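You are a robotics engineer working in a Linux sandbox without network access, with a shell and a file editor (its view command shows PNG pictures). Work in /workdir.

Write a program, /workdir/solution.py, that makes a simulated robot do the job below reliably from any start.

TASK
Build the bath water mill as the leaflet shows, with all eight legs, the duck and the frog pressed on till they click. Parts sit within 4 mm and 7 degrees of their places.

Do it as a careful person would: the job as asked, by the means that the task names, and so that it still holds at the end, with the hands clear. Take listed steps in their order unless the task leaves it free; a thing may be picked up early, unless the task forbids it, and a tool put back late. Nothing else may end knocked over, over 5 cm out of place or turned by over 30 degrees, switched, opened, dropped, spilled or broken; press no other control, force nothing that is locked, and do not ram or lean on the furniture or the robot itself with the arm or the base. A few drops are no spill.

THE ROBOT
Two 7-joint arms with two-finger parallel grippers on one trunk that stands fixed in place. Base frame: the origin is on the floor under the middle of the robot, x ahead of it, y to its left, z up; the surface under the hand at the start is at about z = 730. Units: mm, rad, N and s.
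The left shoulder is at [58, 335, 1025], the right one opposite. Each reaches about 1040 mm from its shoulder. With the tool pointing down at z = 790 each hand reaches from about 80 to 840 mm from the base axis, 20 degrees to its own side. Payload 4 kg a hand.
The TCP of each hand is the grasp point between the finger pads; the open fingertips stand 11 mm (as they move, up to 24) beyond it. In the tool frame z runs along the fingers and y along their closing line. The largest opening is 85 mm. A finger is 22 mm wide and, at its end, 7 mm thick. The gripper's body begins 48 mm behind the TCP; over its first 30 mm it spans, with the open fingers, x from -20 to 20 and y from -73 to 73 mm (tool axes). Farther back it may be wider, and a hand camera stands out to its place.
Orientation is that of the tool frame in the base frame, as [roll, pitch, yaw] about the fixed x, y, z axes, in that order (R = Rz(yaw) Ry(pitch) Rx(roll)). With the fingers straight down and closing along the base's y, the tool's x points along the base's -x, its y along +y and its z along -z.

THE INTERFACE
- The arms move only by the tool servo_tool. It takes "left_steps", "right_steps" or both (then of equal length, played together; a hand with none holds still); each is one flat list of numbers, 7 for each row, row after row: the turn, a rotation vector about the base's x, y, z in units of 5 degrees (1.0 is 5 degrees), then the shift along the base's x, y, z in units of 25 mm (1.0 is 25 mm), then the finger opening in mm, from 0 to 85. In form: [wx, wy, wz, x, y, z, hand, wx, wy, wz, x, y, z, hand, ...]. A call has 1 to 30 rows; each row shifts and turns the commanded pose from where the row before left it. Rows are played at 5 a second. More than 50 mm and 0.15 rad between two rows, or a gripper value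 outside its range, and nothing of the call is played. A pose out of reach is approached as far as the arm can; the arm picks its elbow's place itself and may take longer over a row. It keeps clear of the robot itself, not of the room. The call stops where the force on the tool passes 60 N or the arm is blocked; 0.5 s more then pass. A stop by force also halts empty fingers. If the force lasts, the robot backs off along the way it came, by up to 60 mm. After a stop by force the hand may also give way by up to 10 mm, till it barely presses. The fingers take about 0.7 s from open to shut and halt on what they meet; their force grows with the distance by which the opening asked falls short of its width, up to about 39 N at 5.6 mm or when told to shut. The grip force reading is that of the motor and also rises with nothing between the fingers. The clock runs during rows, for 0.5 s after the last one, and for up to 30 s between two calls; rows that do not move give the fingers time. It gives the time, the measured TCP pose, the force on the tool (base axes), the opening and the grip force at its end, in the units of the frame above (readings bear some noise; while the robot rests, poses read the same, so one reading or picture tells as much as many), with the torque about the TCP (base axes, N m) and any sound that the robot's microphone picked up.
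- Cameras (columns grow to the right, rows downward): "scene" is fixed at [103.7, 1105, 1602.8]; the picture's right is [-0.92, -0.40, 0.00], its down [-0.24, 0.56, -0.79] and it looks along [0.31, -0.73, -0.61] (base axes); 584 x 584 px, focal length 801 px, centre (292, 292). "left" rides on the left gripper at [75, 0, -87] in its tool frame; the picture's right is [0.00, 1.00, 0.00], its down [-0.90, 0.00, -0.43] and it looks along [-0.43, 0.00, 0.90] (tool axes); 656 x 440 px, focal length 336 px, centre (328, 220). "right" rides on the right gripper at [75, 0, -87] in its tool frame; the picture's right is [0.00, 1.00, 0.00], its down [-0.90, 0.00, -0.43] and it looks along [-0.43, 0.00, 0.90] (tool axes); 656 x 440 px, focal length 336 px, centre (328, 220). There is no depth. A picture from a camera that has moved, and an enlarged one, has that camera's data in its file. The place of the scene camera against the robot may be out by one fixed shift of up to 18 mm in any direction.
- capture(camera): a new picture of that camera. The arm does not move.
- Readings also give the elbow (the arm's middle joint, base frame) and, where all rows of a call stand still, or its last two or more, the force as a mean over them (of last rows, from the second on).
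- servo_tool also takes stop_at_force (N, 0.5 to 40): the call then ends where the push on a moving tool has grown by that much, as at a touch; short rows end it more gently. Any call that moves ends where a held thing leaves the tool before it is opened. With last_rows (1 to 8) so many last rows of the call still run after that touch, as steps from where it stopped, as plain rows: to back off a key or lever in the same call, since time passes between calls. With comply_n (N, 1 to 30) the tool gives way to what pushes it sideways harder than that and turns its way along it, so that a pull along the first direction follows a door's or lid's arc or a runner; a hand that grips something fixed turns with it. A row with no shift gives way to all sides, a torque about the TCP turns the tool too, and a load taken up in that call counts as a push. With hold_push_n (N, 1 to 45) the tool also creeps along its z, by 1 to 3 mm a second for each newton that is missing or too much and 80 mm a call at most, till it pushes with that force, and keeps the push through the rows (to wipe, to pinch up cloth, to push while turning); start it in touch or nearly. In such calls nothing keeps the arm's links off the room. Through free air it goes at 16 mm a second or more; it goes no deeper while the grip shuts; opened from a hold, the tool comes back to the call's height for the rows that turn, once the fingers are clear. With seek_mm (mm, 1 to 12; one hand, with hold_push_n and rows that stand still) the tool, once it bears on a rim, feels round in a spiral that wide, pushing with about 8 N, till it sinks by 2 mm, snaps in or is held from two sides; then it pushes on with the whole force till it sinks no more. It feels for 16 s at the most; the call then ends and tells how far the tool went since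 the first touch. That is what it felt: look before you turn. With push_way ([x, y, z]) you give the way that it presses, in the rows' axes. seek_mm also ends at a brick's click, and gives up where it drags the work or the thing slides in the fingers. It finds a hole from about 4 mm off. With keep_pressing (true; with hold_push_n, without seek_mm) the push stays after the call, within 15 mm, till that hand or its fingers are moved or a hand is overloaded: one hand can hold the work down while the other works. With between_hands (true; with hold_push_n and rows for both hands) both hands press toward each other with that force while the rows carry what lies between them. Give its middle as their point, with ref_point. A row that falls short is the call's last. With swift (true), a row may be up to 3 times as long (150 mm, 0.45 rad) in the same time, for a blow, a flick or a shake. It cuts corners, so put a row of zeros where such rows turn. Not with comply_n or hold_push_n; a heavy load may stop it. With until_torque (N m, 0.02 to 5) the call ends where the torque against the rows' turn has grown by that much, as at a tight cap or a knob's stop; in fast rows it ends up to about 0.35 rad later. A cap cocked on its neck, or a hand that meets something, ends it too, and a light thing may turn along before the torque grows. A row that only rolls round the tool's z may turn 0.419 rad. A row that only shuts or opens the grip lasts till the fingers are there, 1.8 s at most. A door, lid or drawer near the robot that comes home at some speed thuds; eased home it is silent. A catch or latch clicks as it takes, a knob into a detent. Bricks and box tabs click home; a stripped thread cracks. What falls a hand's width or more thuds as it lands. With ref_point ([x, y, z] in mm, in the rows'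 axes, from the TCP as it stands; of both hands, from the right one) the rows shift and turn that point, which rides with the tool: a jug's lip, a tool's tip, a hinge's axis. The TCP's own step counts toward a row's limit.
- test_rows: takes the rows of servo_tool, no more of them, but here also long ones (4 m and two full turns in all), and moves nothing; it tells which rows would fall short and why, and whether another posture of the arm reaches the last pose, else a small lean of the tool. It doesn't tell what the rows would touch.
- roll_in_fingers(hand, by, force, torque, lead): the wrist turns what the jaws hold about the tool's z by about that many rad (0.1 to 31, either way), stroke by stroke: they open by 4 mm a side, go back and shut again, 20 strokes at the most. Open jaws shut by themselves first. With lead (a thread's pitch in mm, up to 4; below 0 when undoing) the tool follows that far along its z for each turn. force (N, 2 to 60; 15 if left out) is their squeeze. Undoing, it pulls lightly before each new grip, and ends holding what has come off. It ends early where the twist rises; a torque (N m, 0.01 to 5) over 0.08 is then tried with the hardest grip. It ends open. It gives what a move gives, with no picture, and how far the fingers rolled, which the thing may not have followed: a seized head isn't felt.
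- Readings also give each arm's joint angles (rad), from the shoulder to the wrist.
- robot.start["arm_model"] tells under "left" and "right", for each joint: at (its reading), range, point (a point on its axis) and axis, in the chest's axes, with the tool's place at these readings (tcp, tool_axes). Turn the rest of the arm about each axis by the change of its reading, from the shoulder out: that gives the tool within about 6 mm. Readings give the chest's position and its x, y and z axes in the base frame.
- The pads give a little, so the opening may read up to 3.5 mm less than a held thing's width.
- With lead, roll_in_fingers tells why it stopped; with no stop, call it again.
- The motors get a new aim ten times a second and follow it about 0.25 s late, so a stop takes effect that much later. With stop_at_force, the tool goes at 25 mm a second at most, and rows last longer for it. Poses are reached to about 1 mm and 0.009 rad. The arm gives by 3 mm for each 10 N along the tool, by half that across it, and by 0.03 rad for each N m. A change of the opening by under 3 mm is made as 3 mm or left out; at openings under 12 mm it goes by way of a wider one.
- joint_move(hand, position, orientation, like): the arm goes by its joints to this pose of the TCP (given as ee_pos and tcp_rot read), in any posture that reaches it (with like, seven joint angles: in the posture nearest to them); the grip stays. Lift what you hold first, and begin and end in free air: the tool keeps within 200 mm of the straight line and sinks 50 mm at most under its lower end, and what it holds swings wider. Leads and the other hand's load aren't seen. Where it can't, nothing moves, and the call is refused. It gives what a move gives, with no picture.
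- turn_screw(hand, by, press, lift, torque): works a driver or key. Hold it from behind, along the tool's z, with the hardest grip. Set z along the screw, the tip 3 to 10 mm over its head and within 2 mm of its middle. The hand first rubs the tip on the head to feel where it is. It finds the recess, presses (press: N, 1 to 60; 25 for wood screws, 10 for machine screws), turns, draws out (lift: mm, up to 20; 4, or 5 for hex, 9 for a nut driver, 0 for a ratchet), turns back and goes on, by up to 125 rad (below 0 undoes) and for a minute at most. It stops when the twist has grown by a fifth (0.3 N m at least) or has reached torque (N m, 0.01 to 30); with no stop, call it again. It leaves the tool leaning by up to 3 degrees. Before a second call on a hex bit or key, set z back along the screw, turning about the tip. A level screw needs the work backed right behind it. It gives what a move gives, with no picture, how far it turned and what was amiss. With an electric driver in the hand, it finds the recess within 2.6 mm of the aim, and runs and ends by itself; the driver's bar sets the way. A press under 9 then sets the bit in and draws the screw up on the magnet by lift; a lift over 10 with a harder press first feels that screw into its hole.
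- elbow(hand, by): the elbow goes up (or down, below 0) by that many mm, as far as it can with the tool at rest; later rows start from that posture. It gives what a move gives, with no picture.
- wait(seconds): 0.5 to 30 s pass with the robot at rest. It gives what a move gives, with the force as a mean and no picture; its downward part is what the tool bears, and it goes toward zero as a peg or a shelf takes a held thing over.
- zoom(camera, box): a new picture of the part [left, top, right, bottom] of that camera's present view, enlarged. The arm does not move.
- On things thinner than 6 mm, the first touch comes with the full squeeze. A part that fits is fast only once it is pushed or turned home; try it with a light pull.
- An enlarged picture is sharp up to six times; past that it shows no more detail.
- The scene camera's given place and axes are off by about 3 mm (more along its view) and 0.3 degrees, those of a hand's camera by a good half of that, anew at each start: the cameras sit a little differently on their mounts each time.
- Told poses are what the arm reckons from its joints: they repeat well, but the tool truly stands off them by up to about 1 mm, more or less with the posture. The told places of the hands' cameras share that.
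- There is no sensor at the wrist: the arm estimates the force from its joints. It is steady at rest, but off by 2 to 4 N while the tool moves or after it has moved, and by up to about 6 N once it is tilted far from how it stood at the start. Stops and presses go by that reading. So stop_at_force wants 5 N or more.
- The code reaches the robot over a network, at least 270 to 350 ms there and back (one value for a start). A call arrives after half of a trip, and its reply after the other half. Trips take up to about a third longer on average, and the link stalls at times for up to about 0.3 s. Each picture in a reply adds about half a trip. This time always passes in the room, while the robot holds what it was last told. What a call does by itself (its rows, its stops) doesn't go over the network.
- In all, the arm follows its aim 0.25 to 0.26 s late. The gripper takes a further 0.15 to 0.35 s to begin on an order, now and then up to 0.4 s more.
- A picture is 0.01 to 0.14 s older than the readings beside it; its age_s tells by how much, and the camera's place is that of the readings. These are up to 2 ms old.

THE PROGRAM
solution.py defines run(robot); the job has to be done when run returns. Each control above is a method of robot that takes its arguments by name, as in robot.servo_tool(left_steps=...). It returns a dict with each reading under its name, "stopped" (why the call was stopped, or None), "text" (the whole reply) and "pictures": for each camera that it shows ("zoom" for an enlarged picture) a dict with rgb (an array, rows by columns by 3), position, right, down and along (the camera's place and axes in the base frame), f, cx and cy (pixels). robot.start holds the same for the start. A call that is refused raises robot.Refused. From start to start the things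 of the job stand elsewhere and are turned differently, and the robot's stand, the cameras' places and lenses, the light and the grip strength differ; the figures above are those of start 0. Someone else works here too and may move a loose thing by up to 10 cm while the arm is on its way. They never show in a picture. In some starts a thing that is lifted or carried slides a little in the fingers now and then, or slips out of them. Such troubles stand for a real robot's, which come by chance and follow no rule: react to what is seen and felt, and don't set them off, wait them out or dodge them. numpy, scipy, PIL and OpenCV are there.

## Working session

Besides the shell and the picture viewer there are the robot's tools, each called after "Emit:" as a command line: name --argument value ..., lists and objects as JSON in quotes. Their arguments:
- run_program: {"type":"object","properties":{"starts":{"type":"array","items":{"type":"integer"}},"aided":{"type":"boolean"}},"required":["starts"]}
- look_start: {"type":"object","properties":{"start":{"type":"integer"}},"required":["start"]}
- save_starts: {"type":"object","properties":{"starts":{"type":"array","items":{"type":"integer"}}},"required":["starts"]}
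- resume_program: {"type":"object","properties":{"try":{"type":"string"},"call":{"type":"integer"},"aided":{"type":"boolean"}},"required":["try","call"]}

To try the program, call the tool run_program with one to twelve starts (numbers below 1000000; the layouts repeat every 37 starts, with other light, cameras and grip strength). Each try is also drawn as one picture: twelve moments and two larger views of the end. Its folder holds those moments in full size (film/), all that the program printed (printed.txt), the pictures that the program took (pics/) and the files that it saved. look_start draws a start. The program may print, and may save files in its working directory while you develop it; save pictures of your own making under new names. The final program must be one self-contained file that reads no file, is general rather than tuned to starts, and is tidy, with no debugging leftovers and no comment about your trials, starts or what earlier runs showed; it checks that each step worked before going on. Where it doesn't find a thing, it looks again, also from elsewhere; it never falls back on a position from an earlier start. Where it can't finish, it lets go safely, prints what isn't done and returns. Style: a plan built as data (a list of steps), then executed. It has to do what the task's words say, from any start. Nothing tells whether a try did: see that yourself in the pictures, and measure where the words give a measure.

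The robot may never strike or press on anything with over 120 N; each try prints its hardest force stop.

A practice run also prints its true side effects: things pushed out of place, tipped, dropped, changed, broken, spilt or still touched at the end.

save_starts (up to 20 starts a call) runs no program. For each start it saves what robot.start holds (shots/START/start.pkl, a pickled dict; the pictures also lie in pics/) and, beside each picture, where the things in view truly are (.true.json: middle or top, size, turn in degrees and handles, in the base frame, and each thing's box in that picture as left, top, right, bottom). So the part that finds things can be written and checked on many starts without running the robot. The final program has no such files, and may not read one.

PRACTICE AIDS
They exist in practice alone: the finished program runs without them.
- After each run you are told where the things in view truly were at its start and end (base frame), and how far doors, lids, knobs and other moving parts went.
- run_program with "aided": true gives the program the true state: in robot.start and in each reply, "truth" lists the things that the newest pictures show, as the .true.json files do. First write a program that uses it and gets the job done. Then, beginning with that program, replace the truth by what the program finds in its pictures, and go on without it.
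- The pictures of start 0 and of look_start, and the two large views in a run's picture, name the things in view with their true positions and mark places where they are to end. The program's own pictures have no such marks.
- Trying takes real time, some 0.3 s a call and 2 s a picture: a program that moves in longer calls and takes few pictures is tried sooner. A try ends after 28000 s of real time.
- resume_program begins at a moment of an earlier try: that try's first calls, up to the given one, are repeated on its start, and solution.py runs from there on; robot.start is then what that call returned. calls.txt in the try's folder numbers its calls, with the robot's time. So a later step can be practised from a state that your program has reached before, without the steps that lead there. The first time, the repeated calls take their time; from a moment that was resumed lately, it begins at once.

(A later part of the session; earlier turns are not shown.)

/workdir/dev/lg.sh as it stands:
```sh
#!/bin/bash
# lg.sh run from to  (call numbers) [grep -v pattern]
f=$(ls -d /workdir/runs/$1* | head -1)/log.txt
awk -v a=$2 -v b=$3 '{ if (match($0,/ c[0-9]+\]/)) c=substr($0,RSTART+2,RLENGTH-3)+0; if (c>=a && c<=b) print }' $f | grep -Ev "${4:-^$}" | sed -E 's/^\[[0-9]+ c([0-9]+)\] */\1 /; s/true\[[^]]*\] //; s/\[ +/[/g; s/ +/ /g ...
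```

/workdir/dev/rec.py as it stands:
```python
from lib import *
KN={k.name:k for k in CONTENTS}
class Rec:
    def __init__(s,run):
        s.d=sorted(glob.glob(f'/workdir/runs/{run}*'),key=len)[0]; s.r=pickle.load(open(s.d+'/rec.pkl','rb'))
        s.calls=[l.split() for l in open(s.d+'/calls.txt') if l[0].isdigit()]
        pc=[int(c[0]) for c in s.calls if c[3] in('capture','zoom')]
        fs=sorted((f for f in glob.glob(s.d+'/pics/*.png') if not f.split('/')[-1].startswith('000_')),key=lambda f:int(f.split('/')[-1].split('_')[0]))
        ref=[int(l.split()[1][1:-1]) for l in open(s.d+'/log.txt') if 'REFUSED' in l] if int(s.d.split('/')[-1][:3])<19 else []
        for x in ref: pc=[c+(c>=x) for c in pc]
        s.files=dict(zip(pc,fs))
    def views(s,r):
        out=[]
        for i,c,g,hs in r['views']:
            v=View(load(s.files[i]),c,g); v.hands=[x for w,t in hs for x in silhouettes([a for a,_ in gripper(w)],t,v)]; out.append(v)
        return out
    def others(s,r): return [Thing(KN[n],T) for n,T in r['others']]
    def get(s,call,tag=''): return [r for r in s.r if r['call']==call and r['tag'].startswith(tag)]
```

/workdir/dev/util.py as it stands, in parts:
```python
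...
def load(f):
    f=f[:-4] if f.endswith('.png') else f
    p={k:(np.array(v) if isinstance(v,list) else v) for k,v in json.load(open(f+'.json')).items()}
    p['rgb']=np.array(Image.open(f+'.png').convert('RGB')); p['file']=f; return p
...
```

```bash
cd /workdir; cat src/30_vision.py
```

```text
# ---------------------------------------------------------------- pictures

WOOD_RGB = np.array([132.0, 98.0, 69.0])
HUES = [  # colour, hue from, hue to, least saturation
    (WOOD, 12, 31, 0.25), (TAN, 31, 42, 0.33), (RED, -4, 12, 0.4), (PINK, -50, -4, 0.2), (ORANGE, 13, 31, 0.67),
    (YELLOW, 37, 62, 0.67), (YELLOW, 41.5, 62, 0.52), (YELLOW, 43, 55, 0.43), (GREEN, 68, 145, 0.25),
    (TEAL, 168, 203, 0.25), (BLUE, 207, 250, 0.28), (RUST, 12, 20, 0.58)]
PAINTS = (RED, PINK, ORANGE, YELLOW, GREEN, TEAL, BLUE, RUST)
PASSES_FOR = np.eye(13, dtype=bool)  # rust is red that mirrors the wood, or orange in the shade
PASSES_FOR[RUST, [RED, ORANGE]] = True
MOUNT = pose((75, 0, -87.3), np.array([[0, 1, 0], [-0.9026, 0, -0.4304], [-0.4304, 0, 0.9026]]).T)
Silhouette = namedtuple('Silhouette', 'colour corners normals offsets box faces')
Fit = namedtuple('Fit', 'pose share count drifts doubts', defaults=((), ()))


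def wood_gain(pictures):
    """Channel gains that give the table top its usual colour."""
    rgb = np.concatenate([cv2.blur(p['rgb'], (5, 5))[::4, ::4].reshape(-1, 3) for p in pictures]).astype('f4')
    h, s, v = cv2.cvtColor(rgb[None] / 255, cv2.COLOR_RGB2HSV)[0].T
    wood = (h > 10) & (h < 48) & (s > 0.25) & (s < 0.67) & (v > 0.15)
    if wood.sum() < 200:
        return np.ones(3)
    return WOOD_RGB / rgb[wood & (h < np.percentile(h[wood], 70))].mean(0)


def camera_of(picture):
    return pose(picture['position'], np.array([picture[k] for k in ('right', 'down', 'along')], float).T)


class View:
    """One picture with its camera, and a colour class for each pixel. DARK means hidden, as by a finger."""

    def __init__(self, picture, camera, gain, dark=0.5):
        self.camera, self.f, self.centre = camera, picture['f'], np.array([picture['cx'], picture['cy']]) - 0.5
        self.rgb = cv2.GaussianBlur(picture['rgb'].astype('f4') * gain.astype('f4'), (0, 0), 0.7)
        self.size = np.array(self.rgb.shape[1::-1])
        h, s, v = cv2.split(cv2.cvtColor(self.rgb / 255, cv2.COLOR_RGB2HSV))
        h = (h + 90) % 360 - 90
        label = np.zeros(h.shape, 'u1')
        for colour, low, high, least in HUES:
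            label[(h >= low) & (h < high) & (s > least)] = colour
        label[(s < 0.24) & (v > 0.5)] = WHITE
        grey = ((s < 0.3) & (v < dark) & ~np.isin(label, PAINTS)) | (v < 0.06)
        label[cv2.morphologyEx(grey.astype('u1'), cv2.MORPH_OPEN, np.ones((5, 5), 'u1')) > 0] = DARK
        self.label = np.pad(label, 1, constant_values=DARK)
        self.known, self.hands, self.doubt = {}, [], None

    def shift(self, by):
        self.camera, self.known = shifted(self.camera, by), {}

    def pixels(self, local):
        return local[..., :2] * (self.f / np.maximum(local[..., 2:], 1e-3)) + self.centre

    def classes(self, uv):
        i = np.clip(uv + 1.5, 0, self.size + 1).astype(int)
        return self.label[i[..., 1], i[..., 0]]

    def at(self, points):
        return self.classes(self.pixels(apply(inverse(self.camera), points)))

    def covers(self, things):
        """The silhouettes of the hands and of these things, which may hide others."""
        keys = [(id(t.shape), t.pose.tobytes()) for t in things]
        for key, thing in zip(keys, things):
                self.known[key] = silhouettes(thing.shape.solids, thing.pose, self)
        return self.hands + [s for key in keys for s in self.known[key]]


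def before_camera(local, near=15.0):
    """Cuts a convex solid at the camera's near plane."""
    front = local[:, 2] > near
    if front.all() or not front.any():
        return local[front]
    a, b = local[front][:, None], local[~front][None]
    cut = a + (b - a) * (a[..., 2:] - near) / (a[..., 2:] - b[..., 2:])
    return np.concatenate([local[front], cut.reshape(-1, 3)])


def silhouette(view, colour, local, faces=None):
    """A convex solid's outline: its corners (camera frame) and the outward normals and offsets of its sides."""
    uv = view.pixels(local)
    order = cv2.convexHull(uv.astype('f4'), returnPoints=False)[:, 0]
    side = uv[np.roll(order, -1)] - uv[order]
    normals = unit(side[:, ::-1] * (1, -1))
    return Silhouette(colour, local[order], normals, np.sum(normals * uv[order], 1), (uv.min(0), uv.max(0)), faces)


def silhouettes(solids, where, view):
    to_camera, found = inverse(view.camera) @ where, []
    for part in solids:
        part = moved(part, to_camera)
        local = before_camera(part.corners)
        if len(local) > 2:
            found.append(silhouette(view, part.colour, local, part.planes[part.planes[:, 3] > 0]))
    return [s for s in found if (s.box[1] > 0).all() and (s.box[0] < view.size).all()]


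def along(outer, spacing):
    """Evenly spaced points on a silhouette, with its normals there."""
    side = np.roll(outer.corners, -1, 0) - outer.corners
    length = np.linalg.norm(side, axis=1) + 1e-9
    ends = np.cumsum(length)
    at = np.arange(spacing / 2, ends[-1], spacing)
    i = np.searchsorted(ends, at)
    return outer.corners[i] + side[i] * (1 - (ends[i] - at) / length[i])[:, None], outer.normals[i]


def uncovered(view, local, normal, colours, covers, alike=True):
    """Which outline points are neither behind a cover nor (with alike) against one of their own colour."""
    uv = view.pixels(local) + 2 * normal
    keep = np.all((uv > 5) & (uv < view.size - 6), 1)
    keep &= (view.classes(uv + normal) != DARK) | ((colours == WHITE) & (view.classes(uv - 5 * normal) != DARK))
    if not covers:
        return keep
    boxes = np.array([c.box for c in covers])
    near = np.all((uv > boxes[:, :1] - 2) & (uv < boxes[:, 1:] + 2), -1)
    for k in np.flatnonzero((near & keep).any(1)):
        cover, test = covers[k], np.flatnonzero(near[k] & keep)
        outside = (uv[test] @ cover.normals.T - cover.offsets).max(1, initial=-1)
        same = (colours[test] == abs(cover.colour)) & alike
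        keep[test[same & (outside < 0)]] = False
        test = test[~same & (outside < 1)]
        if len(test):
            keep[test] = (local[test] @ cover.faces[:, :3].T + cover.faces[:, 3]).max(1, initial=-9) > -0.3
    return keep


def outline(shape, where, view, covers=()):
    """The visible points of a shape's outline: camera-frame points, outward normals in the picture, colours."""
    spacing = np.clip(shape.reach / 22, 1.2, 3.0)
    own = silhouettes(shape.solids, where, view)
    found = [(*along(s, spacing), s.colour) for s in own if s.colour > 0]
    if not found:
        return np.zeros((0, 3)), np.zeros((0, 2)), np.zeros(0, int)
    local, normal = np.concatenate([f[0] for f in found]), np.concatenate([f[1] for f in found])
    colours = np.concatenate([np.full(len(f[0]), f[2]) for f in found])
    covers = own + list(covers)
    keep = uncovered(view, local, normal, colours, covers)
    pieces = [(local[keep], normal[keep], colours[keep])]
    to_camera = inverse(view.camera) @ where
    for colour, top, bottom in shape.holes:
        top, bottom = apply(to_camera, top), apply(to_camera, bottom)
        if min(top[:, 2].min(), bottom[:, 2].min()) > 15:
            rim, out = along(silhouette(view, colour, top), spacing / 2)
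            far = silhouette(view, colour, bottom)
            colours = np.full(len(rim), colour)
            keep = ((view.pixels(rim) - 2 * out) @ far.normals.T - far.offsets).max(1) < -2
            keep &= uncovered(view, rim, -out, colours, covers, alike=False)
            pieces.append((rim[keep], -out[keep], colours[keep]))
    return [np.concatenate(column) for column in zip(*pieces)]


def find_edges(view, uv, normal, colours, reach):
    """How many pixels outward the colour's edge lies from each point (NaN: none within reach)."""
    t = np.arange(-reach - 3, reach + 4)
    seen = view.classes(uv[:, None] + t[:, None] * normal[:, None])
    inside = np.cumsum(PASSES_FOR[seen, colours[:, None]], 1)
    inside = np.pad(inside, ((0, 0), (1, 0)))
    step = (2 * inside[:, 3:-3] - inside[:, :-6] - inside[:, 6:]) / 3
    at = t[2:-3] + 0.5
    best = np.argmax(np.where(step > 0.6, step - 0.6 * np.abs(at) / reach, -9), 1)
    rows = np.arange(len(uv))
    valid = (step[rows, best] > 0.6) & ((seen[rows, best + 5] != DARK) | (colours == WHITE))
    fine = at[best][:, None] + np.arange(-3, 3.1, 0.5)
    spots = (uv[:, None] + fine[..., None] * normal[:, None]).astype('f4')
    rgb = cv2.remap(view.rgb, spots[..., 0], spots[..., 1], cv2.INTER_LINEAR, borderMode=cv2.BORDER_REPLICATE)
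    way = unit(rgb[:, :2].mean(1) - rgb[:, -2:].mean(1))
    slope = np.maximum(np.sum((rgb[:, :-2] - rgb[:, 2:]) * way[:, None], -1), 0)
    slope = np.maximum(slope - 0.35 * slope.max(1, keepdims=True), 0) + 1e-6
    return np.where(valid, np.sum(slope * fine[:, 1:-1], 1) / slope.sum(1), np.nan)


def edge_terms(shape, where, view, covers, reach_mm):
    """The outline's misses in mm, their derivatives by a turn and a shift, pixel sizes, and its point count."""
    local, normal, colours = outline(shape, where, view, covers)
    if len(local) == 0:
        return np.zeros(0), np.zeros((0, 6)), np.zeros(0), 0
    scale = local[:, 2] / view.f
    reach = int(np.clip(reach_mm / np.median(scale), 2.5, 70))
    miss = find_edges(view, view.pixels(local), normal, colours, reach) * scale
    ok = ~np.isnan(miss)
    local, normal = local[ok], normal[ok]
    way = np.c_[normal, -np.sum(normal * local[:, :2], 1) / local[:, 2]] @ view.camera[:3, :3].T
    arm = apply(view.camera, local) - point(where, shape.middle)
    return miss[ok], np.c_[np.cross(arm, way), way], scale[ok], len(ok)


COARSE, FINE = (9, 6, 4, 2.5, 1.5, 1, 0.8), (3, 2, 1.2, 0.8)
FREE = (30, 30, 30, 30, 30, 30)
LEVEL = (0.5, 0.5, 30, 30, 30, 30)
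FLAT = (0.1, 0.1, 20, 30, 30, 0.3)


def fit(shape, start, views, others=(), spread=FREE, reaches=COARSE, axes=np.eye(3), slack=0.8, depth=0.012):
    """Moves a shape until its outline lies on its colours' edges; tells which share of the outline then does.

    spread: how far (degrees about, mm along the axes) it is expected to be from the start.
    reaches: within how many mm each round looks for the edges.
    slack, depth: how far each view may be out, in mm (unless it has a doubt of its own) and along its sight, as a
    share of the distance. These drifts are estimated along with the pose; doubts are their covariances.
    """
    where, axes = start, np.kron(np.eye(2), axes)
    stiff = axes @ np.diag(1 / (np.array(spread) * np.repeat([np.pi / 180, 1], 3)) ** 2) @ axes.T
    covers = [v.covers(others) for v in views]
    sights = [depth * (point(start, shape.middle) - v.camera[:3, 3]) for v in views]
    firm = [np.linalg.inv((mm ** 2 * np.eye(3) if v.doubt is None else v.doubt) + np.outer(s, s))
            for v, s, mm in zip(views, sights, np.broadcast_to(slack, len(views)))]
    drifts = np.zeros((len(views), 3))
    for reach in reaches:
        terms = [edge_terms(shape, shifted(where, d), v, c, reach) for v, c, d in zip(views, covers, drifts)]
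        terms = [(miss + slope[:, 3:] @ d, slope, scale, n) for (miss, slope, scale, n), d in zip(terms, drifts)]
        off = np.r_[log_rot(start[:3, :3] @ where[:3, :3].T), point(start, shape.middle) - point(where, shape.middle)]
        move = np.zeros(6)
        for band in (1.0, 0.25, 0.1):
            lhs, rhs, parts = stiff, stiff @ off, []
            for (miss, slope, scale, _), drift, hold in zip(terms, drifts, firm):
                rest = miss - slope @ move - slope[:, 3:] @ drift
                noise = 0.5 * scale + 0.06
                weight = 1 / (1 + (rest / np.maximum(band * reach, noise)) ** 2) ** 2
                weight /= 4 * noise ** 2 + (0.4 * max(reach - 1.5, 0)) ** 2
                h, g = slope.T @ (slope * weight[:, None]), slope.T @ (weight * miss)
                give = np.linalg.inv(h[3:, 3:] + hold)
                lhs, rhs = lhs + h - h[:, 3:] @ give @ h[3:], rhs + g - h[:, 3:] @ give @ g[3:]
                parts.append((give, h, g))
            move = np.linalg.solve(lhs, rhs)
            drifts = [give @ (g[3:] - h[3:] @ move) for give, h, g in parts]
        where = shifted(turned(where, exp_rot(move[:3]), point(where, shape.middle)), move[3:])
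    hits = sum(np.sum(np.abs(miss - slope @ move - slope[:, 3:] @ d) < np.maximum(0.6, 0.9 * scale))
               for (miss, slope, scale, _), d in zip(terms, drifts))
    count = sum(t[3] for t in terms)
    return Fit(where, hits / (count + 5), count, drifts, [give for give, _, _ in parts])


def camera_mount(picture):
    """Where a hand camera truly sits in the tool frame, from how it sees its own open finger pads."""
    solids = []
    for side in (-1, 1):
        solids += [(DARK, pad_corners((side * 42.5, side * 49), 10.7) + (0.3, 0, 0)),
                   (-DARK, grid((-10, 10), (side * 46.5, side * 57.5), (-45, 6))),
                   (-DARK, grid((-20, 20), (side * 38.5, side * 57.5), (-45, -24)))]
    found = fit(Shape(solids), pose(), [View(picture, MOUNT, wood_gain([picture]), dark=0.58)],
                spread=(0.01, 0.01, 0.01, 3, 3, 3), reaches=(5, 3, 2, 1, 0.8, 0.8), slack=0.01, depth=0)
    return shifted(MOUNT, -found.pose[:3, 3])
```

```bash
cd /workdir; cat dev/world.py; cat dev/show.py; ls runs | tail -15; d=$(ls -d runs/024_start58*); ls $d | grep -v '\.jpg' ; ls $d/pics | tail -8; W=200 dev/lg.sh 024_start58 726 800
```

```text
import os
from rec import *
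class FR:
    Refused=ValueError
    def __init__(s,n): s.start=pickle.load(open(f'/workdir/shots/{n}/start.pkl','rb'))
def job_at(run,call,tag=''):
    R=Rec(run); n=int(R.d.split('start')[1]); r=R.get(call,tag)[-1]; b=Job(FR(n),PLAN)
    for name,T in r['others']+[(r['kind'],r['pose'])]:
        t=next(t for t in b.things if t.kind.name==name and t.pose is None); t.pose=T
    b.me=t
    for st in PLAN:
        for t in b.loose():
            if t.kind is st.kind and apart(b.seat(st),t.pose)[0]<4: t.step=st; break
    f=f'/workdir/tmp/world{n}.pkl'
    b.table=solid(WOOD,pickle.load(open(f,'rb'))[1] if os.path.exists(f) else r['table']); b.choose_posts()
    for h in b.hands: place(h,h.post)
    return b
def place(h,T):
    c,s=h.ease(T[None],0); q,_,e=h.chain.postures(T[None]); s=s[0]
    h.readings.update({f'{h.side}_ee_pos':T[:3,3],f'{h.side}_tcp_rot':Rotation.from_matrix(T[:3,:3]).as_euler('xyz'),f'{h.side}_joint angles':q[0,s],f'{h.side}_elbow':e[0,s]})
import sys,glob,cv2,numpy as np
d=sys.argv[1]; d=sorted(glob.glob(f'/workdir/runs/{d}*'),key=len)[0]
fs=[f for a in sys.argv[2:] for f in sorted(glob.glob(f'{d}/f{int(a.split(":")[0]):04d}_{a.split(":")[1] if ":" in a else ""}*.jpg'))]
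ims=[]
for f in fs:
    im=cv2.imread(f)
    for i in range(0,im.shape[1],656):
        p=im[:,i:i+656].copy(); cv2.putText(p,f.split('/')[-1][1:-4],(5,20),0,.6,(255,255,255),2); ims.append(p)
c=3 if len(ims) not in(1,2,4) else 2; c=min(c,len(ims))
while len(ims)%c: ims.append(ims[0]*0)
S=np.vstack([np.hstack(ims[i:i+c]) for i in range(0,len(ims),c)])
if c==3: S=cv2.resize(S,None,fx=.8,fy=.8,interpolation=cv2.INTER_AREA)
cv2.imwrite('/workdir/tmp/a.png',S)
023_start56
023_start57
023_start59
024_start58
024_start60
024_start61
024_start62
024_start63
024_start76
024_start78
024_start80
024_start82
024_start84
024_start86
024_start89
calls.txt
film
film.png
log.txt
pics
printed.txt
rec.pkl
solution.py
states.pkl
783_right.json
783_right.png
786_right.json
786_right.png
787_right.json
787_right.png
788_right.json
788_right.png
726 ! right servo_tool None the right tool went since the first touch: [-5.0, -1.6, -0.2] [425.1 129.7 913.9] [1.5 -2.3 7.4]
726 press 10 {'seek_mm': 4.5} clicked=False at [425.1 129.7 913.9] F [1.5 -2.3 7.4]
Step 6: the deck does not go onto its seat.
731 measure 0.80/178 mv=[-1.1 -1.3 2.7] rot=[0.1 -0.1 -0 ] d=[-0.9 -1.4 -2 ] tilt=0 yaw=176.0
Stopped: no room to put the deck down.
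733 measure 0.89/155 mv=[-0.8 -1.7 2.5] rot=[0 -0.1 -0 ] d=[-0.2 -1.4 -2.4] tilt=0 yaw=176.0
734 measure 0.88/155 mv=[-0.8 -1.8 2.5] rot=[-0 -0.1 -0 ] d=[-0.2 -0.5 -2.4] tilt=0 yaw=176.0
735 measure 0.89/155 mv=[-0.8 -1.8 2.5] rot=[-0 -0.1 -0 ] d=[-0.2 -0.5 -2.4] tilt=0 yaw=176.0
Not done: step 6, the deck.
Not done: step 7, the hopper.
Not done: step 7, the hopper.
Not done: step 8, the frog.
Not done: step 8, the duck.
735 END real 1143
```

```bash
cd /workdir; cat src/20_shapes.py | head -120; cat dev/rec.py; cat dev/resume.py
```

```text
# ---------------------------------------------------------------- shapes

OTHER, WOOD, TAN, RED, PINK, ORANGE, YELLOW, GREEN, TEAL, BLUE, WHITE, DARK, RUST = range(13)
Solid = namedtuple('Solid', 'colour corners planes')


def lathe(profile, at=(0, 0, 0), stretch=(1, 1, 1), sides=32):
    """Corners of a convex solid of revolution about z, from (radius, height) pairs."""
    a = np.arange(sides) * 2 * np.pi / sides
    rings = [np.stack([r * np.cos(a), r * np.sin(a), np.full(sides, z)], 1) for r, z in profile]
    return np.concatenate(rings) * stretch + at


def rod(r, z0, z1, x=0, y=0, sides=32):
    return lathe([(r, z0), (r, z1)], (x, y, 0), sides=sides)


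def ball(radii, at):
    a = np.radians(np.arange(-81, 82, 18))
    return lathe(zip(np.cos(a), np.sin(a)), at, radii, 16)


def stud(z, x=0, y=0):
    return lathe([(5, -1), (5, 9.4), (3.2, 11.5)], (x, y, z), sides=16)


def solid(colour, corners):
    return Solid(colour, corners, np.unique(ConvexHull(corners).equations.round(5), axis=0))


def beyond(planes, points):
    """How far points lie outside a convex solid (below 0: inside)."""
    return (points @ planes[:, :3].T + planes[:, 3]).max(-1)


def moved(part, t):
    normals = part.planes[:, :3] @ t[:3, :3].T
    return Solid(part.colour, apply(t, part.corners), np.c_[normals, part.planes[:, 3] - normals @ t[:3, 3]])


def skin(part, spacing):
    """Points all over a convex solid's surface."""
    low, high = part.corners.min(0), part.corners.max(0)
    points = grid(*(np.linspace(a, b, int((b - a) / spacing) + 2) for a, b in zip(low, high)))
    points = points[np.abs(beyond(part.planes, points) - 0.15 * spacing) < 0.6 * spacing]
    for _ in range(3):
        gaps = points @ part.planes[:, :3].T + part.planes[:, 3]
        points = points - part.planes[gaps.argmax(1), :3] * gaps.max(1)[:, None]
    return points


class Shape:
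    """Convex solids and round holes. A solid of colour -c hides things like one of c but has no outline."""

    def __init__(self, solids, holes=()):
        self.solids = [s if isinstance(s, Solid) else solid(*s) for s in solids]
        self.holes = list(holes)
        self.corners = np.concatenate([s.corners for s in self.solids])
        self.colour = self.solids[0].colour
        self.middle = (self.corners.min(0) + self.corners.max(0)) / 2
        self.reach = np.linalg.norm(self.corners - self.middle, axis=1).max()

    def beyond(self, points, where=np.eye(4)):
        return np.min([beyond(moved(s, where).planes, points) for s in self.solids], 0)

    def skin(self):
        return np.concatenate([skin(s, 6) for s in self.solids])


def joined(members):
    """One shape from (shape, pose) pairs."""
    return Shape([moved(s, t) for shape, t in members for s in shape.solids],
                 [(c, apply(t, top), apply(t, bottom)) for shape, t in members for c, top, bottom in shape.holes])


BASE_TOP, LEG_LENGTH, BEAM_HEIGHT, AXLE_SEAT = 16.5, 49.8, 23.2, 16
DECK_THICKNESS, PEDESTAL, HOPPER_STEM = 6.8, 24.5, 15
SPAN, BEAM_GAP, NOTCH, HOPPER_HOLE, CENTRE_LINE = 95, 36, 42.5, 58, 20
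CORNERS = [(x, y) for x in (-SPAN, SPAN) for y in (-BEAM_GAP, BEAM_GAP)]
FROG_STUD, LETTERING = (-50, -52), grid(np.arange(0, 81, 2), np.arange(-60, -49, 2), [BASE_TOP])


def base_shape():
    slab = np.concatenate([ball((5.6,) * 3, at) for at in grid((-114.4, 114.4), (-69.4, 69.4), (7.6, 10.8))])
    studs = [stud(BASE_TOP, x, y + CENTRE_LINE) for x, y in CORNERS] + [stud(BASE_TOP, *FROG_STUD)]
    return Shape([(TEAL, c) for c in [slab] + studs])


def leg_shape(colour):
    return Shape([(colour, rod(10.5, 0, LEG_LENGTH)), (colour, stud(LEG_LENGTH))])


def beam_shape():
    solids = [grid((-SPAN, SPAN), (-9, 9), (0, 12)), grid((6 - NOTCH, NOTCH - 6), (-9, 9), (0, 23))]
    for side in (-1, 1):
        solids += [grid((side * (NOTCH + 6), side * SPAN), (-9, 9), (0, 23)),
                   rod(11, 0, BEAM_HEIGHT, side * SPAN), stud(BEAM_HEIGHT, side * SPAN)]
    return Shape([(YELLOW, c) for c in solids])


def wheel_shape(colour):
    solids = [(colour, rod(36, 15.4, 18)), (colour, rod(36, -18, -15.4)), (-colour, rod(35.2, -17, 17)),
              (colour, lathe([(6.5, -25.3), (8, -23.8), (8, 23.8), (6.5, 25.3)], sides=16)),
              (colour, lathe([(3.3, -50), (4, -49.3), (4, 49.3), (3.3, 50)], sides=16))]
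    return Shape([(c, corners @ turn(EX, 90)) for c, corners in solids])


def deck_shape():
    holes = [(6, x, y) for x, y in CORNERS] + [(8.75, x, 0) for x in (-HOPPER_HOLE, HOPPER_HOLE)]
    return Shape([(WHITE, grid((-110, 110), (-49, 49), (0, DECK_THICKNESS))), (WHITE, rod(12, 1, PEDESTAL)),
                  (WHITE, stud(PEDESTAL))],
                 [(WHITE, *(lathe([(r, z)], (x, y, 0)) for z in (DECK_THICKNESS, 0))) for r, x, y in holes])


def hopper_shape():
    return Shape([(BLUE, lathe([(11.5, HOPPER_STEM), (27, 40), (27, 52)], sides=40)),
                  (BLUE, lathe([(6, 0), (7.5, 1.8), (7.5, HOPPER_STEM + 1)], sides=20))])


from lib import *
KN={k.name:k for k in CONTENTS}
class Rec:
    def __init__(s,run):
        s.d=sorted(glob.glob(f'/workdir/runs/{run}*'),key=len)[0]; s.r=pickle.load(open(s.d+'/rec.pkl','rb'))
        s.calls=[l.split() for l in open(s.d+'/calls.txt') if l[0].isdigit()]
        pc=[int(c[0]) for c in s.calls if c[3] in('capture','zoom')]
        fs=sorted((f for f in glob.glob(s.d+'/pics/*.png') if not f.split('/')[-1].startswith('000_')),key=lambda f:int(f.split('/')[-1].split('_')[0]))
        ref=[int(l.split()[1][1:-1]) for l in open(s.d+'/log.txt') if 'REFUSED' in l] if int(s.d.split('/')[-1][:3])<19 else []
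        for x in ref: pc=[c+(c>=x) for c in pc]
        s.files=dict(zip(pc,fs))
    def views(s,r):
        out=[]
        for i,c,g,hs in r['views']:
            v=View(load(s.files[i]),c,g); v.hands=[x for w,t in hs for x in silhouettes([a for a,_ in gripper(w)],t,v)]; out.append(v)
        return out
    def others(s,r): return [Thing(KN[n],T) for n,T in r['others']]
    def get(s,call,tag=''): return [r for r in s.r if r['call']==call and r['tag'].startswith(tag)]
# resume.py RUN CALL [extra code] -> tmp/r.py
from world import *
import base64
run,call=sys.argv[1],int(sys.argv[2]); R=Rec(run)
if os.path.exists(R.d+'/states.pkl'):
    S=pickle.load(open(R.d+'/states.pkl','rb')); print(list(S)) if call not in S else 0; st=S[call]
else:
    r=[r for r in R.r if r['call']>=call and r['kind']][0]; b=job_at(run,r['call'],r['tag'])
    for h in b.hands: h.gain=wood_gain([load(f) for f in sorted(glob.glob(R.d+f'/pics/0[0-9][0-9]_{h.side}.png'))[1:10]])
    st=dict(things=[(t.pose,t.step and PLAN.index(t.step),bool(t.step and t.step.clicks)) for t in b.things],table=b.table.corners,
      hands=[dict(mount=h.mount,gain=h.gain,post=h.post,post_bones=h.post_bones,bias=None,lens=dict(f=h.lens['f'],cx=h.lens['cx'],cy=h.lens['cy'],rgb=np.zeros((440,656,0)))) for h in b.hands],
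      start={k:v for k,v in b.hands[0].readings.items() if k in('arm_model','chest position','chest axes')})
st['call']=call
open('/workdir/tmp/r.py','w').write(f"RESUME={base64.b64encode(pickle.dumps(st))!r}\n"+'\n'.join(sys.argv[3:])+'\n')
print(sum(k is not None for _,k,_ in st['things']),'built')
```

```bash
cd /workdir; python dev/show.py 024_start58 683 661:watch; tail -30 runs/024_start58/printed.txt | cut -c1-200; python - <<'P'
import pickle,numpy as np
np.set_printoptions(suppress=True,precision=1)
S=pickle.load(open('/workdir/runs/024_start58/states.pkl','rb'))
for c,s in S.items(): print(c,[h['bias'] for h in s['hands']], s['things'][1][0][:3,3])
P
sed -n 1,3p runs/024_start58/calls.txt | cut -c1-200; ls runs/024_start58/pics | grep true | head -3
```

```text
12 done; Step 6: the deck does not go onto its seat. Stopped: no room to put the deck down. [1490 c735] END real 1143
66 [None, None] [431.2  99.5 730.6]
110 [None, array([ 0.7, -5.1, -3.4])] [429.9  99.6 728.6]
149 [None, array([ 0.9, -6.9, -2.6])] [430.1  97.6 729.3]
205 [array([-0.7,  2.3, -2.6]), array([ 0.9, -6.9, -2.6])] [429.1 103.4 726.3]
240 [array([-0.7,  2.3, -2.6]), array([ 0.9, -6.9, -2.6])] [429.1 103.4 726.3]
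289 [array([-3.5,  1.8,  1.9]), array([ 0.9, -6.9, -2.6])] [426.3 103.2 730.7]
326 [array([-3.5,  1.8,  1.9]), array([ 3. , -5.8, -2.4])] [431.2  99.5 729.8]
364 [array([-3.5,  1.8,  1.9]), array([ 2.1, -6.2, -2. ])] [430.4  99.  730.2]
405 [array([-3.1, -0.2,  0.1]), array([ 2.1, -6.2, -2. ])] [426.6 101.3 729.4]
448 [array([-2.9,  2.3,  0.6]), array([ 2.1, -6.2, -2. ])] [425.  103.4 729.3]
496 [array([-2.9,  2.3,  0.6]), array([ 2. , -6.5, -1.6])] [429.   98.6 730.3]
540 [array([-2.9,  2.3,  0.6]), array([ 2.6, -5.8, -2.4])] [429.7  99.4 729.4]
581 [array([-2.9,  2.3,  0.6]), array([ 2.7, -6.7, -1.9])] [429.8  98.5 730. ]
612 [array([-2.9,  2.3,  0.6]), array([ 2.7, -6.7, -1.9])] [429.8  98.5 730. ]
661 [array([ 0.2,  2.9, -2.5]), array([ 2.7, -6.7, -1.9])] [428.3 104.6 726.2]
1 1.4 s servo_tool
2 4.8 s servo_tool
3 6.5 s servo_tool
```

View /workdir/tmp/a.png

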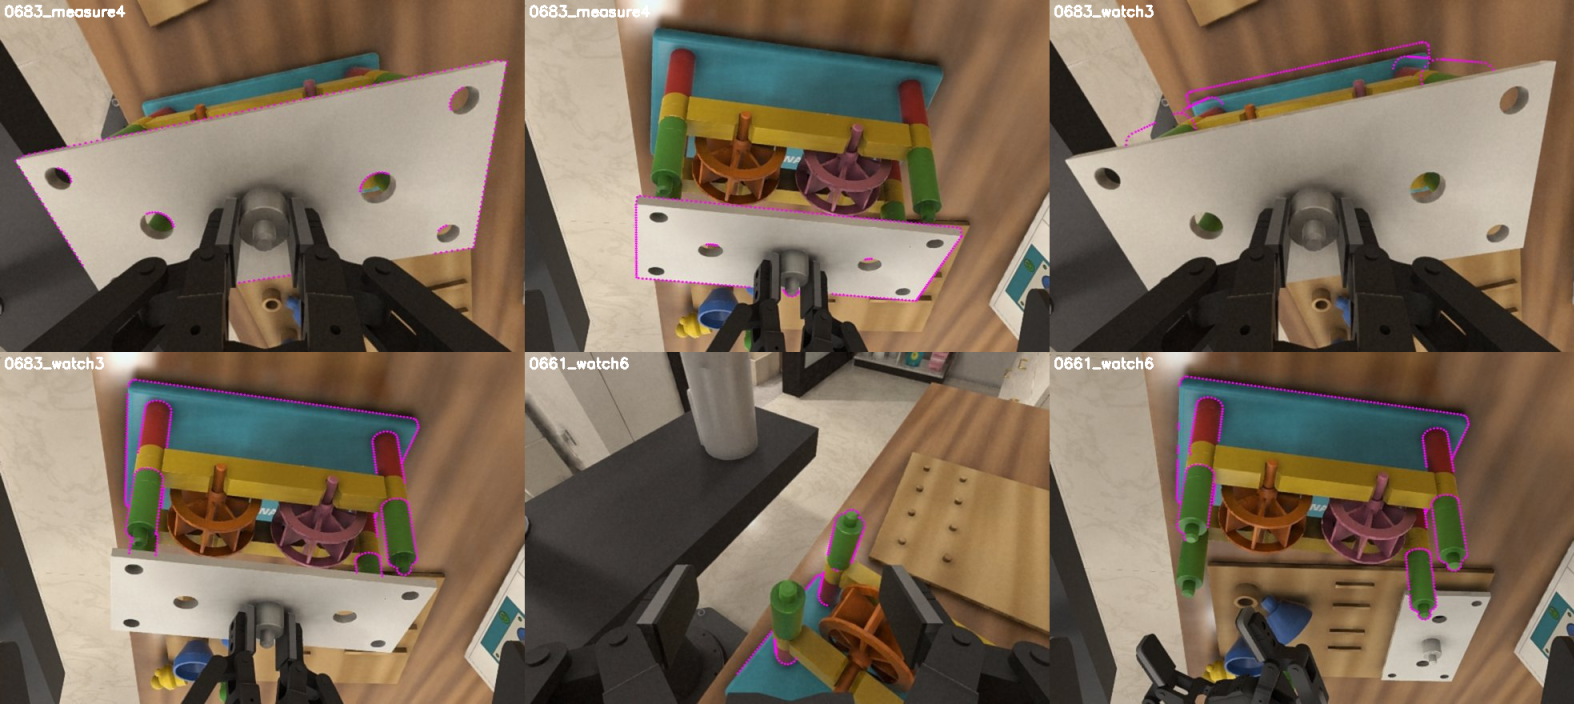

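```bash
cd /workdir; nproc; cat dev/lib.py; ls shots | tr '\n' ' '; cat shots/21/pics/000_scene.true.json 2>/dev/null | head -c 700; echo; for d in runs/02[234]_*; do echo -n "$(basename $d) seeks: "; grep -c "press 10 {'seek_mm': 2.5" $d/log.txt | tr '\n' ' '; grep -c "press 10 {'seek_mm': 3.5" $d/log.txt | tr '\n' ' ';  grep -c "press 10 {'seek_mm': 4.5" $d/log.txt; done | paste - - - ; grep -n "measure" runs/024_start58/log.txt | sed -n 5,6p
```

```text
2
import sys,time; sys.path.insert(0,'/workdir/dev')
from util import *
for f in sorted(glob.glob('/workdir/src/*.py')): exec(compile(open(f).read(),f,'exec'))
np.set_printoptions(suppress=True,precision=2,linewidth=180)
PAL=np.array([(90,90,90),(90,60,40),(190,160,110),(255,0,0),(255,130,220),(255,130,0),(255,255,0),(0,220,0),(0,200,200),(0,0,255),(255,255,255),(0,0,0),(60,0,90)],'u1')
def mkview(p,gain,mount,w=85):
    tool=camera_of(p)@inverse(MOUNT); v=View(p,tool@mount,gain); return v
def survey_views(s):
    d=sorted(glob.glob(f'/workdir/runs/0[12][3569]_start{s}/rec.pkl'))[-1][:-7]; out=[]
    for h in('left','right'):
        fs=sorted(glob.glob(d+f'pics/0[0-9][0-9]_{h}.png'))[:10]; p0=load(fs[0]); g,m=wood_gain([load(f) for f in fs[1:]]),camera_mount(p0)
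        out+=[mkview(load(f),g,m) for f in fs[1:]]
    return out,[]
def draw(v,items,lab=False,others=()):
    im=(PAL[v.label[1:-1,1:-1]] if lab else np.clip(v.rgb,0,255).astype('u1')).copy()
    for sh,T in items:
        l,n,c=outline(sh,T,v,v.covers(others))
        for u in v.pixels(l): cv2.circle(im,(int(u[0]*16),int(u[1]*16)),12,(255,0,255),-1,cv2.LINE_AA,4)
    return im
def tile(ims,cols,out='/workdir/tmp/a.png',w=None):
    if w: ims=[cv2.resize(i,(w,int(i.shape[0]*w/i.shape[1])),interpolation=cv2.INTER_AREA) for i in ims]
    H=max(i.shape[0] for i in ims);W=max(i.shape[1] for i in ims); S=np.zeros((H*((len(ims)+cols-1)//cols),W*cols,3),'u1')
    for k,i in enumerate(ims): S[k//cols*H:k//cols*H+i.shape[0],k%cols*W:k%cols*W+i.shape[1]]=i
    Image.fromarray(S).save(out)
def rpy(T): return Rotation.from_matrix(T[:3,:3]).as_euler('xyz',degrees=True).round(1)
0 1 10 11 12 13 14 15 16 17 18 19 2 20 21 22 23 24 25 26 3 4 5 6 7 8 9 {"time_s": 0.0, "things": [{"name": "water mill base", "centre": [430.0, 100.0, 744.0], "size": [240.0, 150.0, 27.0], "yaw": -5.0, "tilt": 0, "foot_top_z": [730.0, 757.0], "box": [239, 257, 363, 337]}, {"name": "yellow notched beam", "centre": [499.0, 381.0, 755.0], "size": [212.0, 22.0, 35.0], "yaw": -86.0, "tilt": 0, "foot_top_z": [738.0, 773.0], "box": [236, 145, 287, 213]}, {"name": "yellow notched beam", "centre": [567.0, 334.0, 755.0], "size": [212.0, 22.0, 35.0], "yaw": 87.0, "tilt": 0, "foot_top_z": [738.0, 773.0], "box": [274, 144, 302, 185]}, {"name": "orange paddle wheel", "centre": [493.0, -121.0, 774.0], "size": [72.0, 100.0, 72.0], "yaw": -88.0, "tilt": 4, "foot_top_z": [736.0,
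022_start37 seeks: 3 0 0	022_start54 seeks: 0 0 0	022_start55 seeks: 2 0 0
023_start38 seeks: 1 0 0	023_start40 seeks: 1 0 0	023_start42 seeks: 0 0 0
023_start44 seeks: 1 0 0	023_start46 seeks: 2 0 0	023_start48 seeks: 1 0 0
023_start50 seeks: 1 0 0	023_start51 seeks: 0 0 0	023_start53 seeks: 2 0 0
023_start56 seeks: 1 0 0	023_start57 seeks: 0 0 0	023_start59 seeks: 1 0 0
024_start58 seeks: 6 1 1	024_start60 seeks: 3 0 0	024_start61 seeks: 0 0 0
024_start62 seeks: 0 0 0	024_start63 seeks: 3 0 0	024_start76 seeks: 0 0 0
024_start78 seeks: 2 0 0	024_start80 seeks: 2 0 0	024_start82 seeks: 4 0 0
024_start84 seeks: 0 0 0	024_start86 seeks: 6 0 0	024_start89 seeks: 2 0 0
32:[342 c134]    measure 0.86/164 mv=[-0.9  0.1 -0.5] rot=[-0.8  0.4  0. ] true[mill leg] d=[ 0.2 -0.5 -0.4] tilt=0 yaw=-35.0
34:[346 c137]    measure 0.83/173 mv=[-1.1 -0.3 -0.8] rot=[-0.6 -0.3  0. ] true[mill leg] d=[ 0.8 -1.2 -1. ] tilt=1 yaw=-35.0
```

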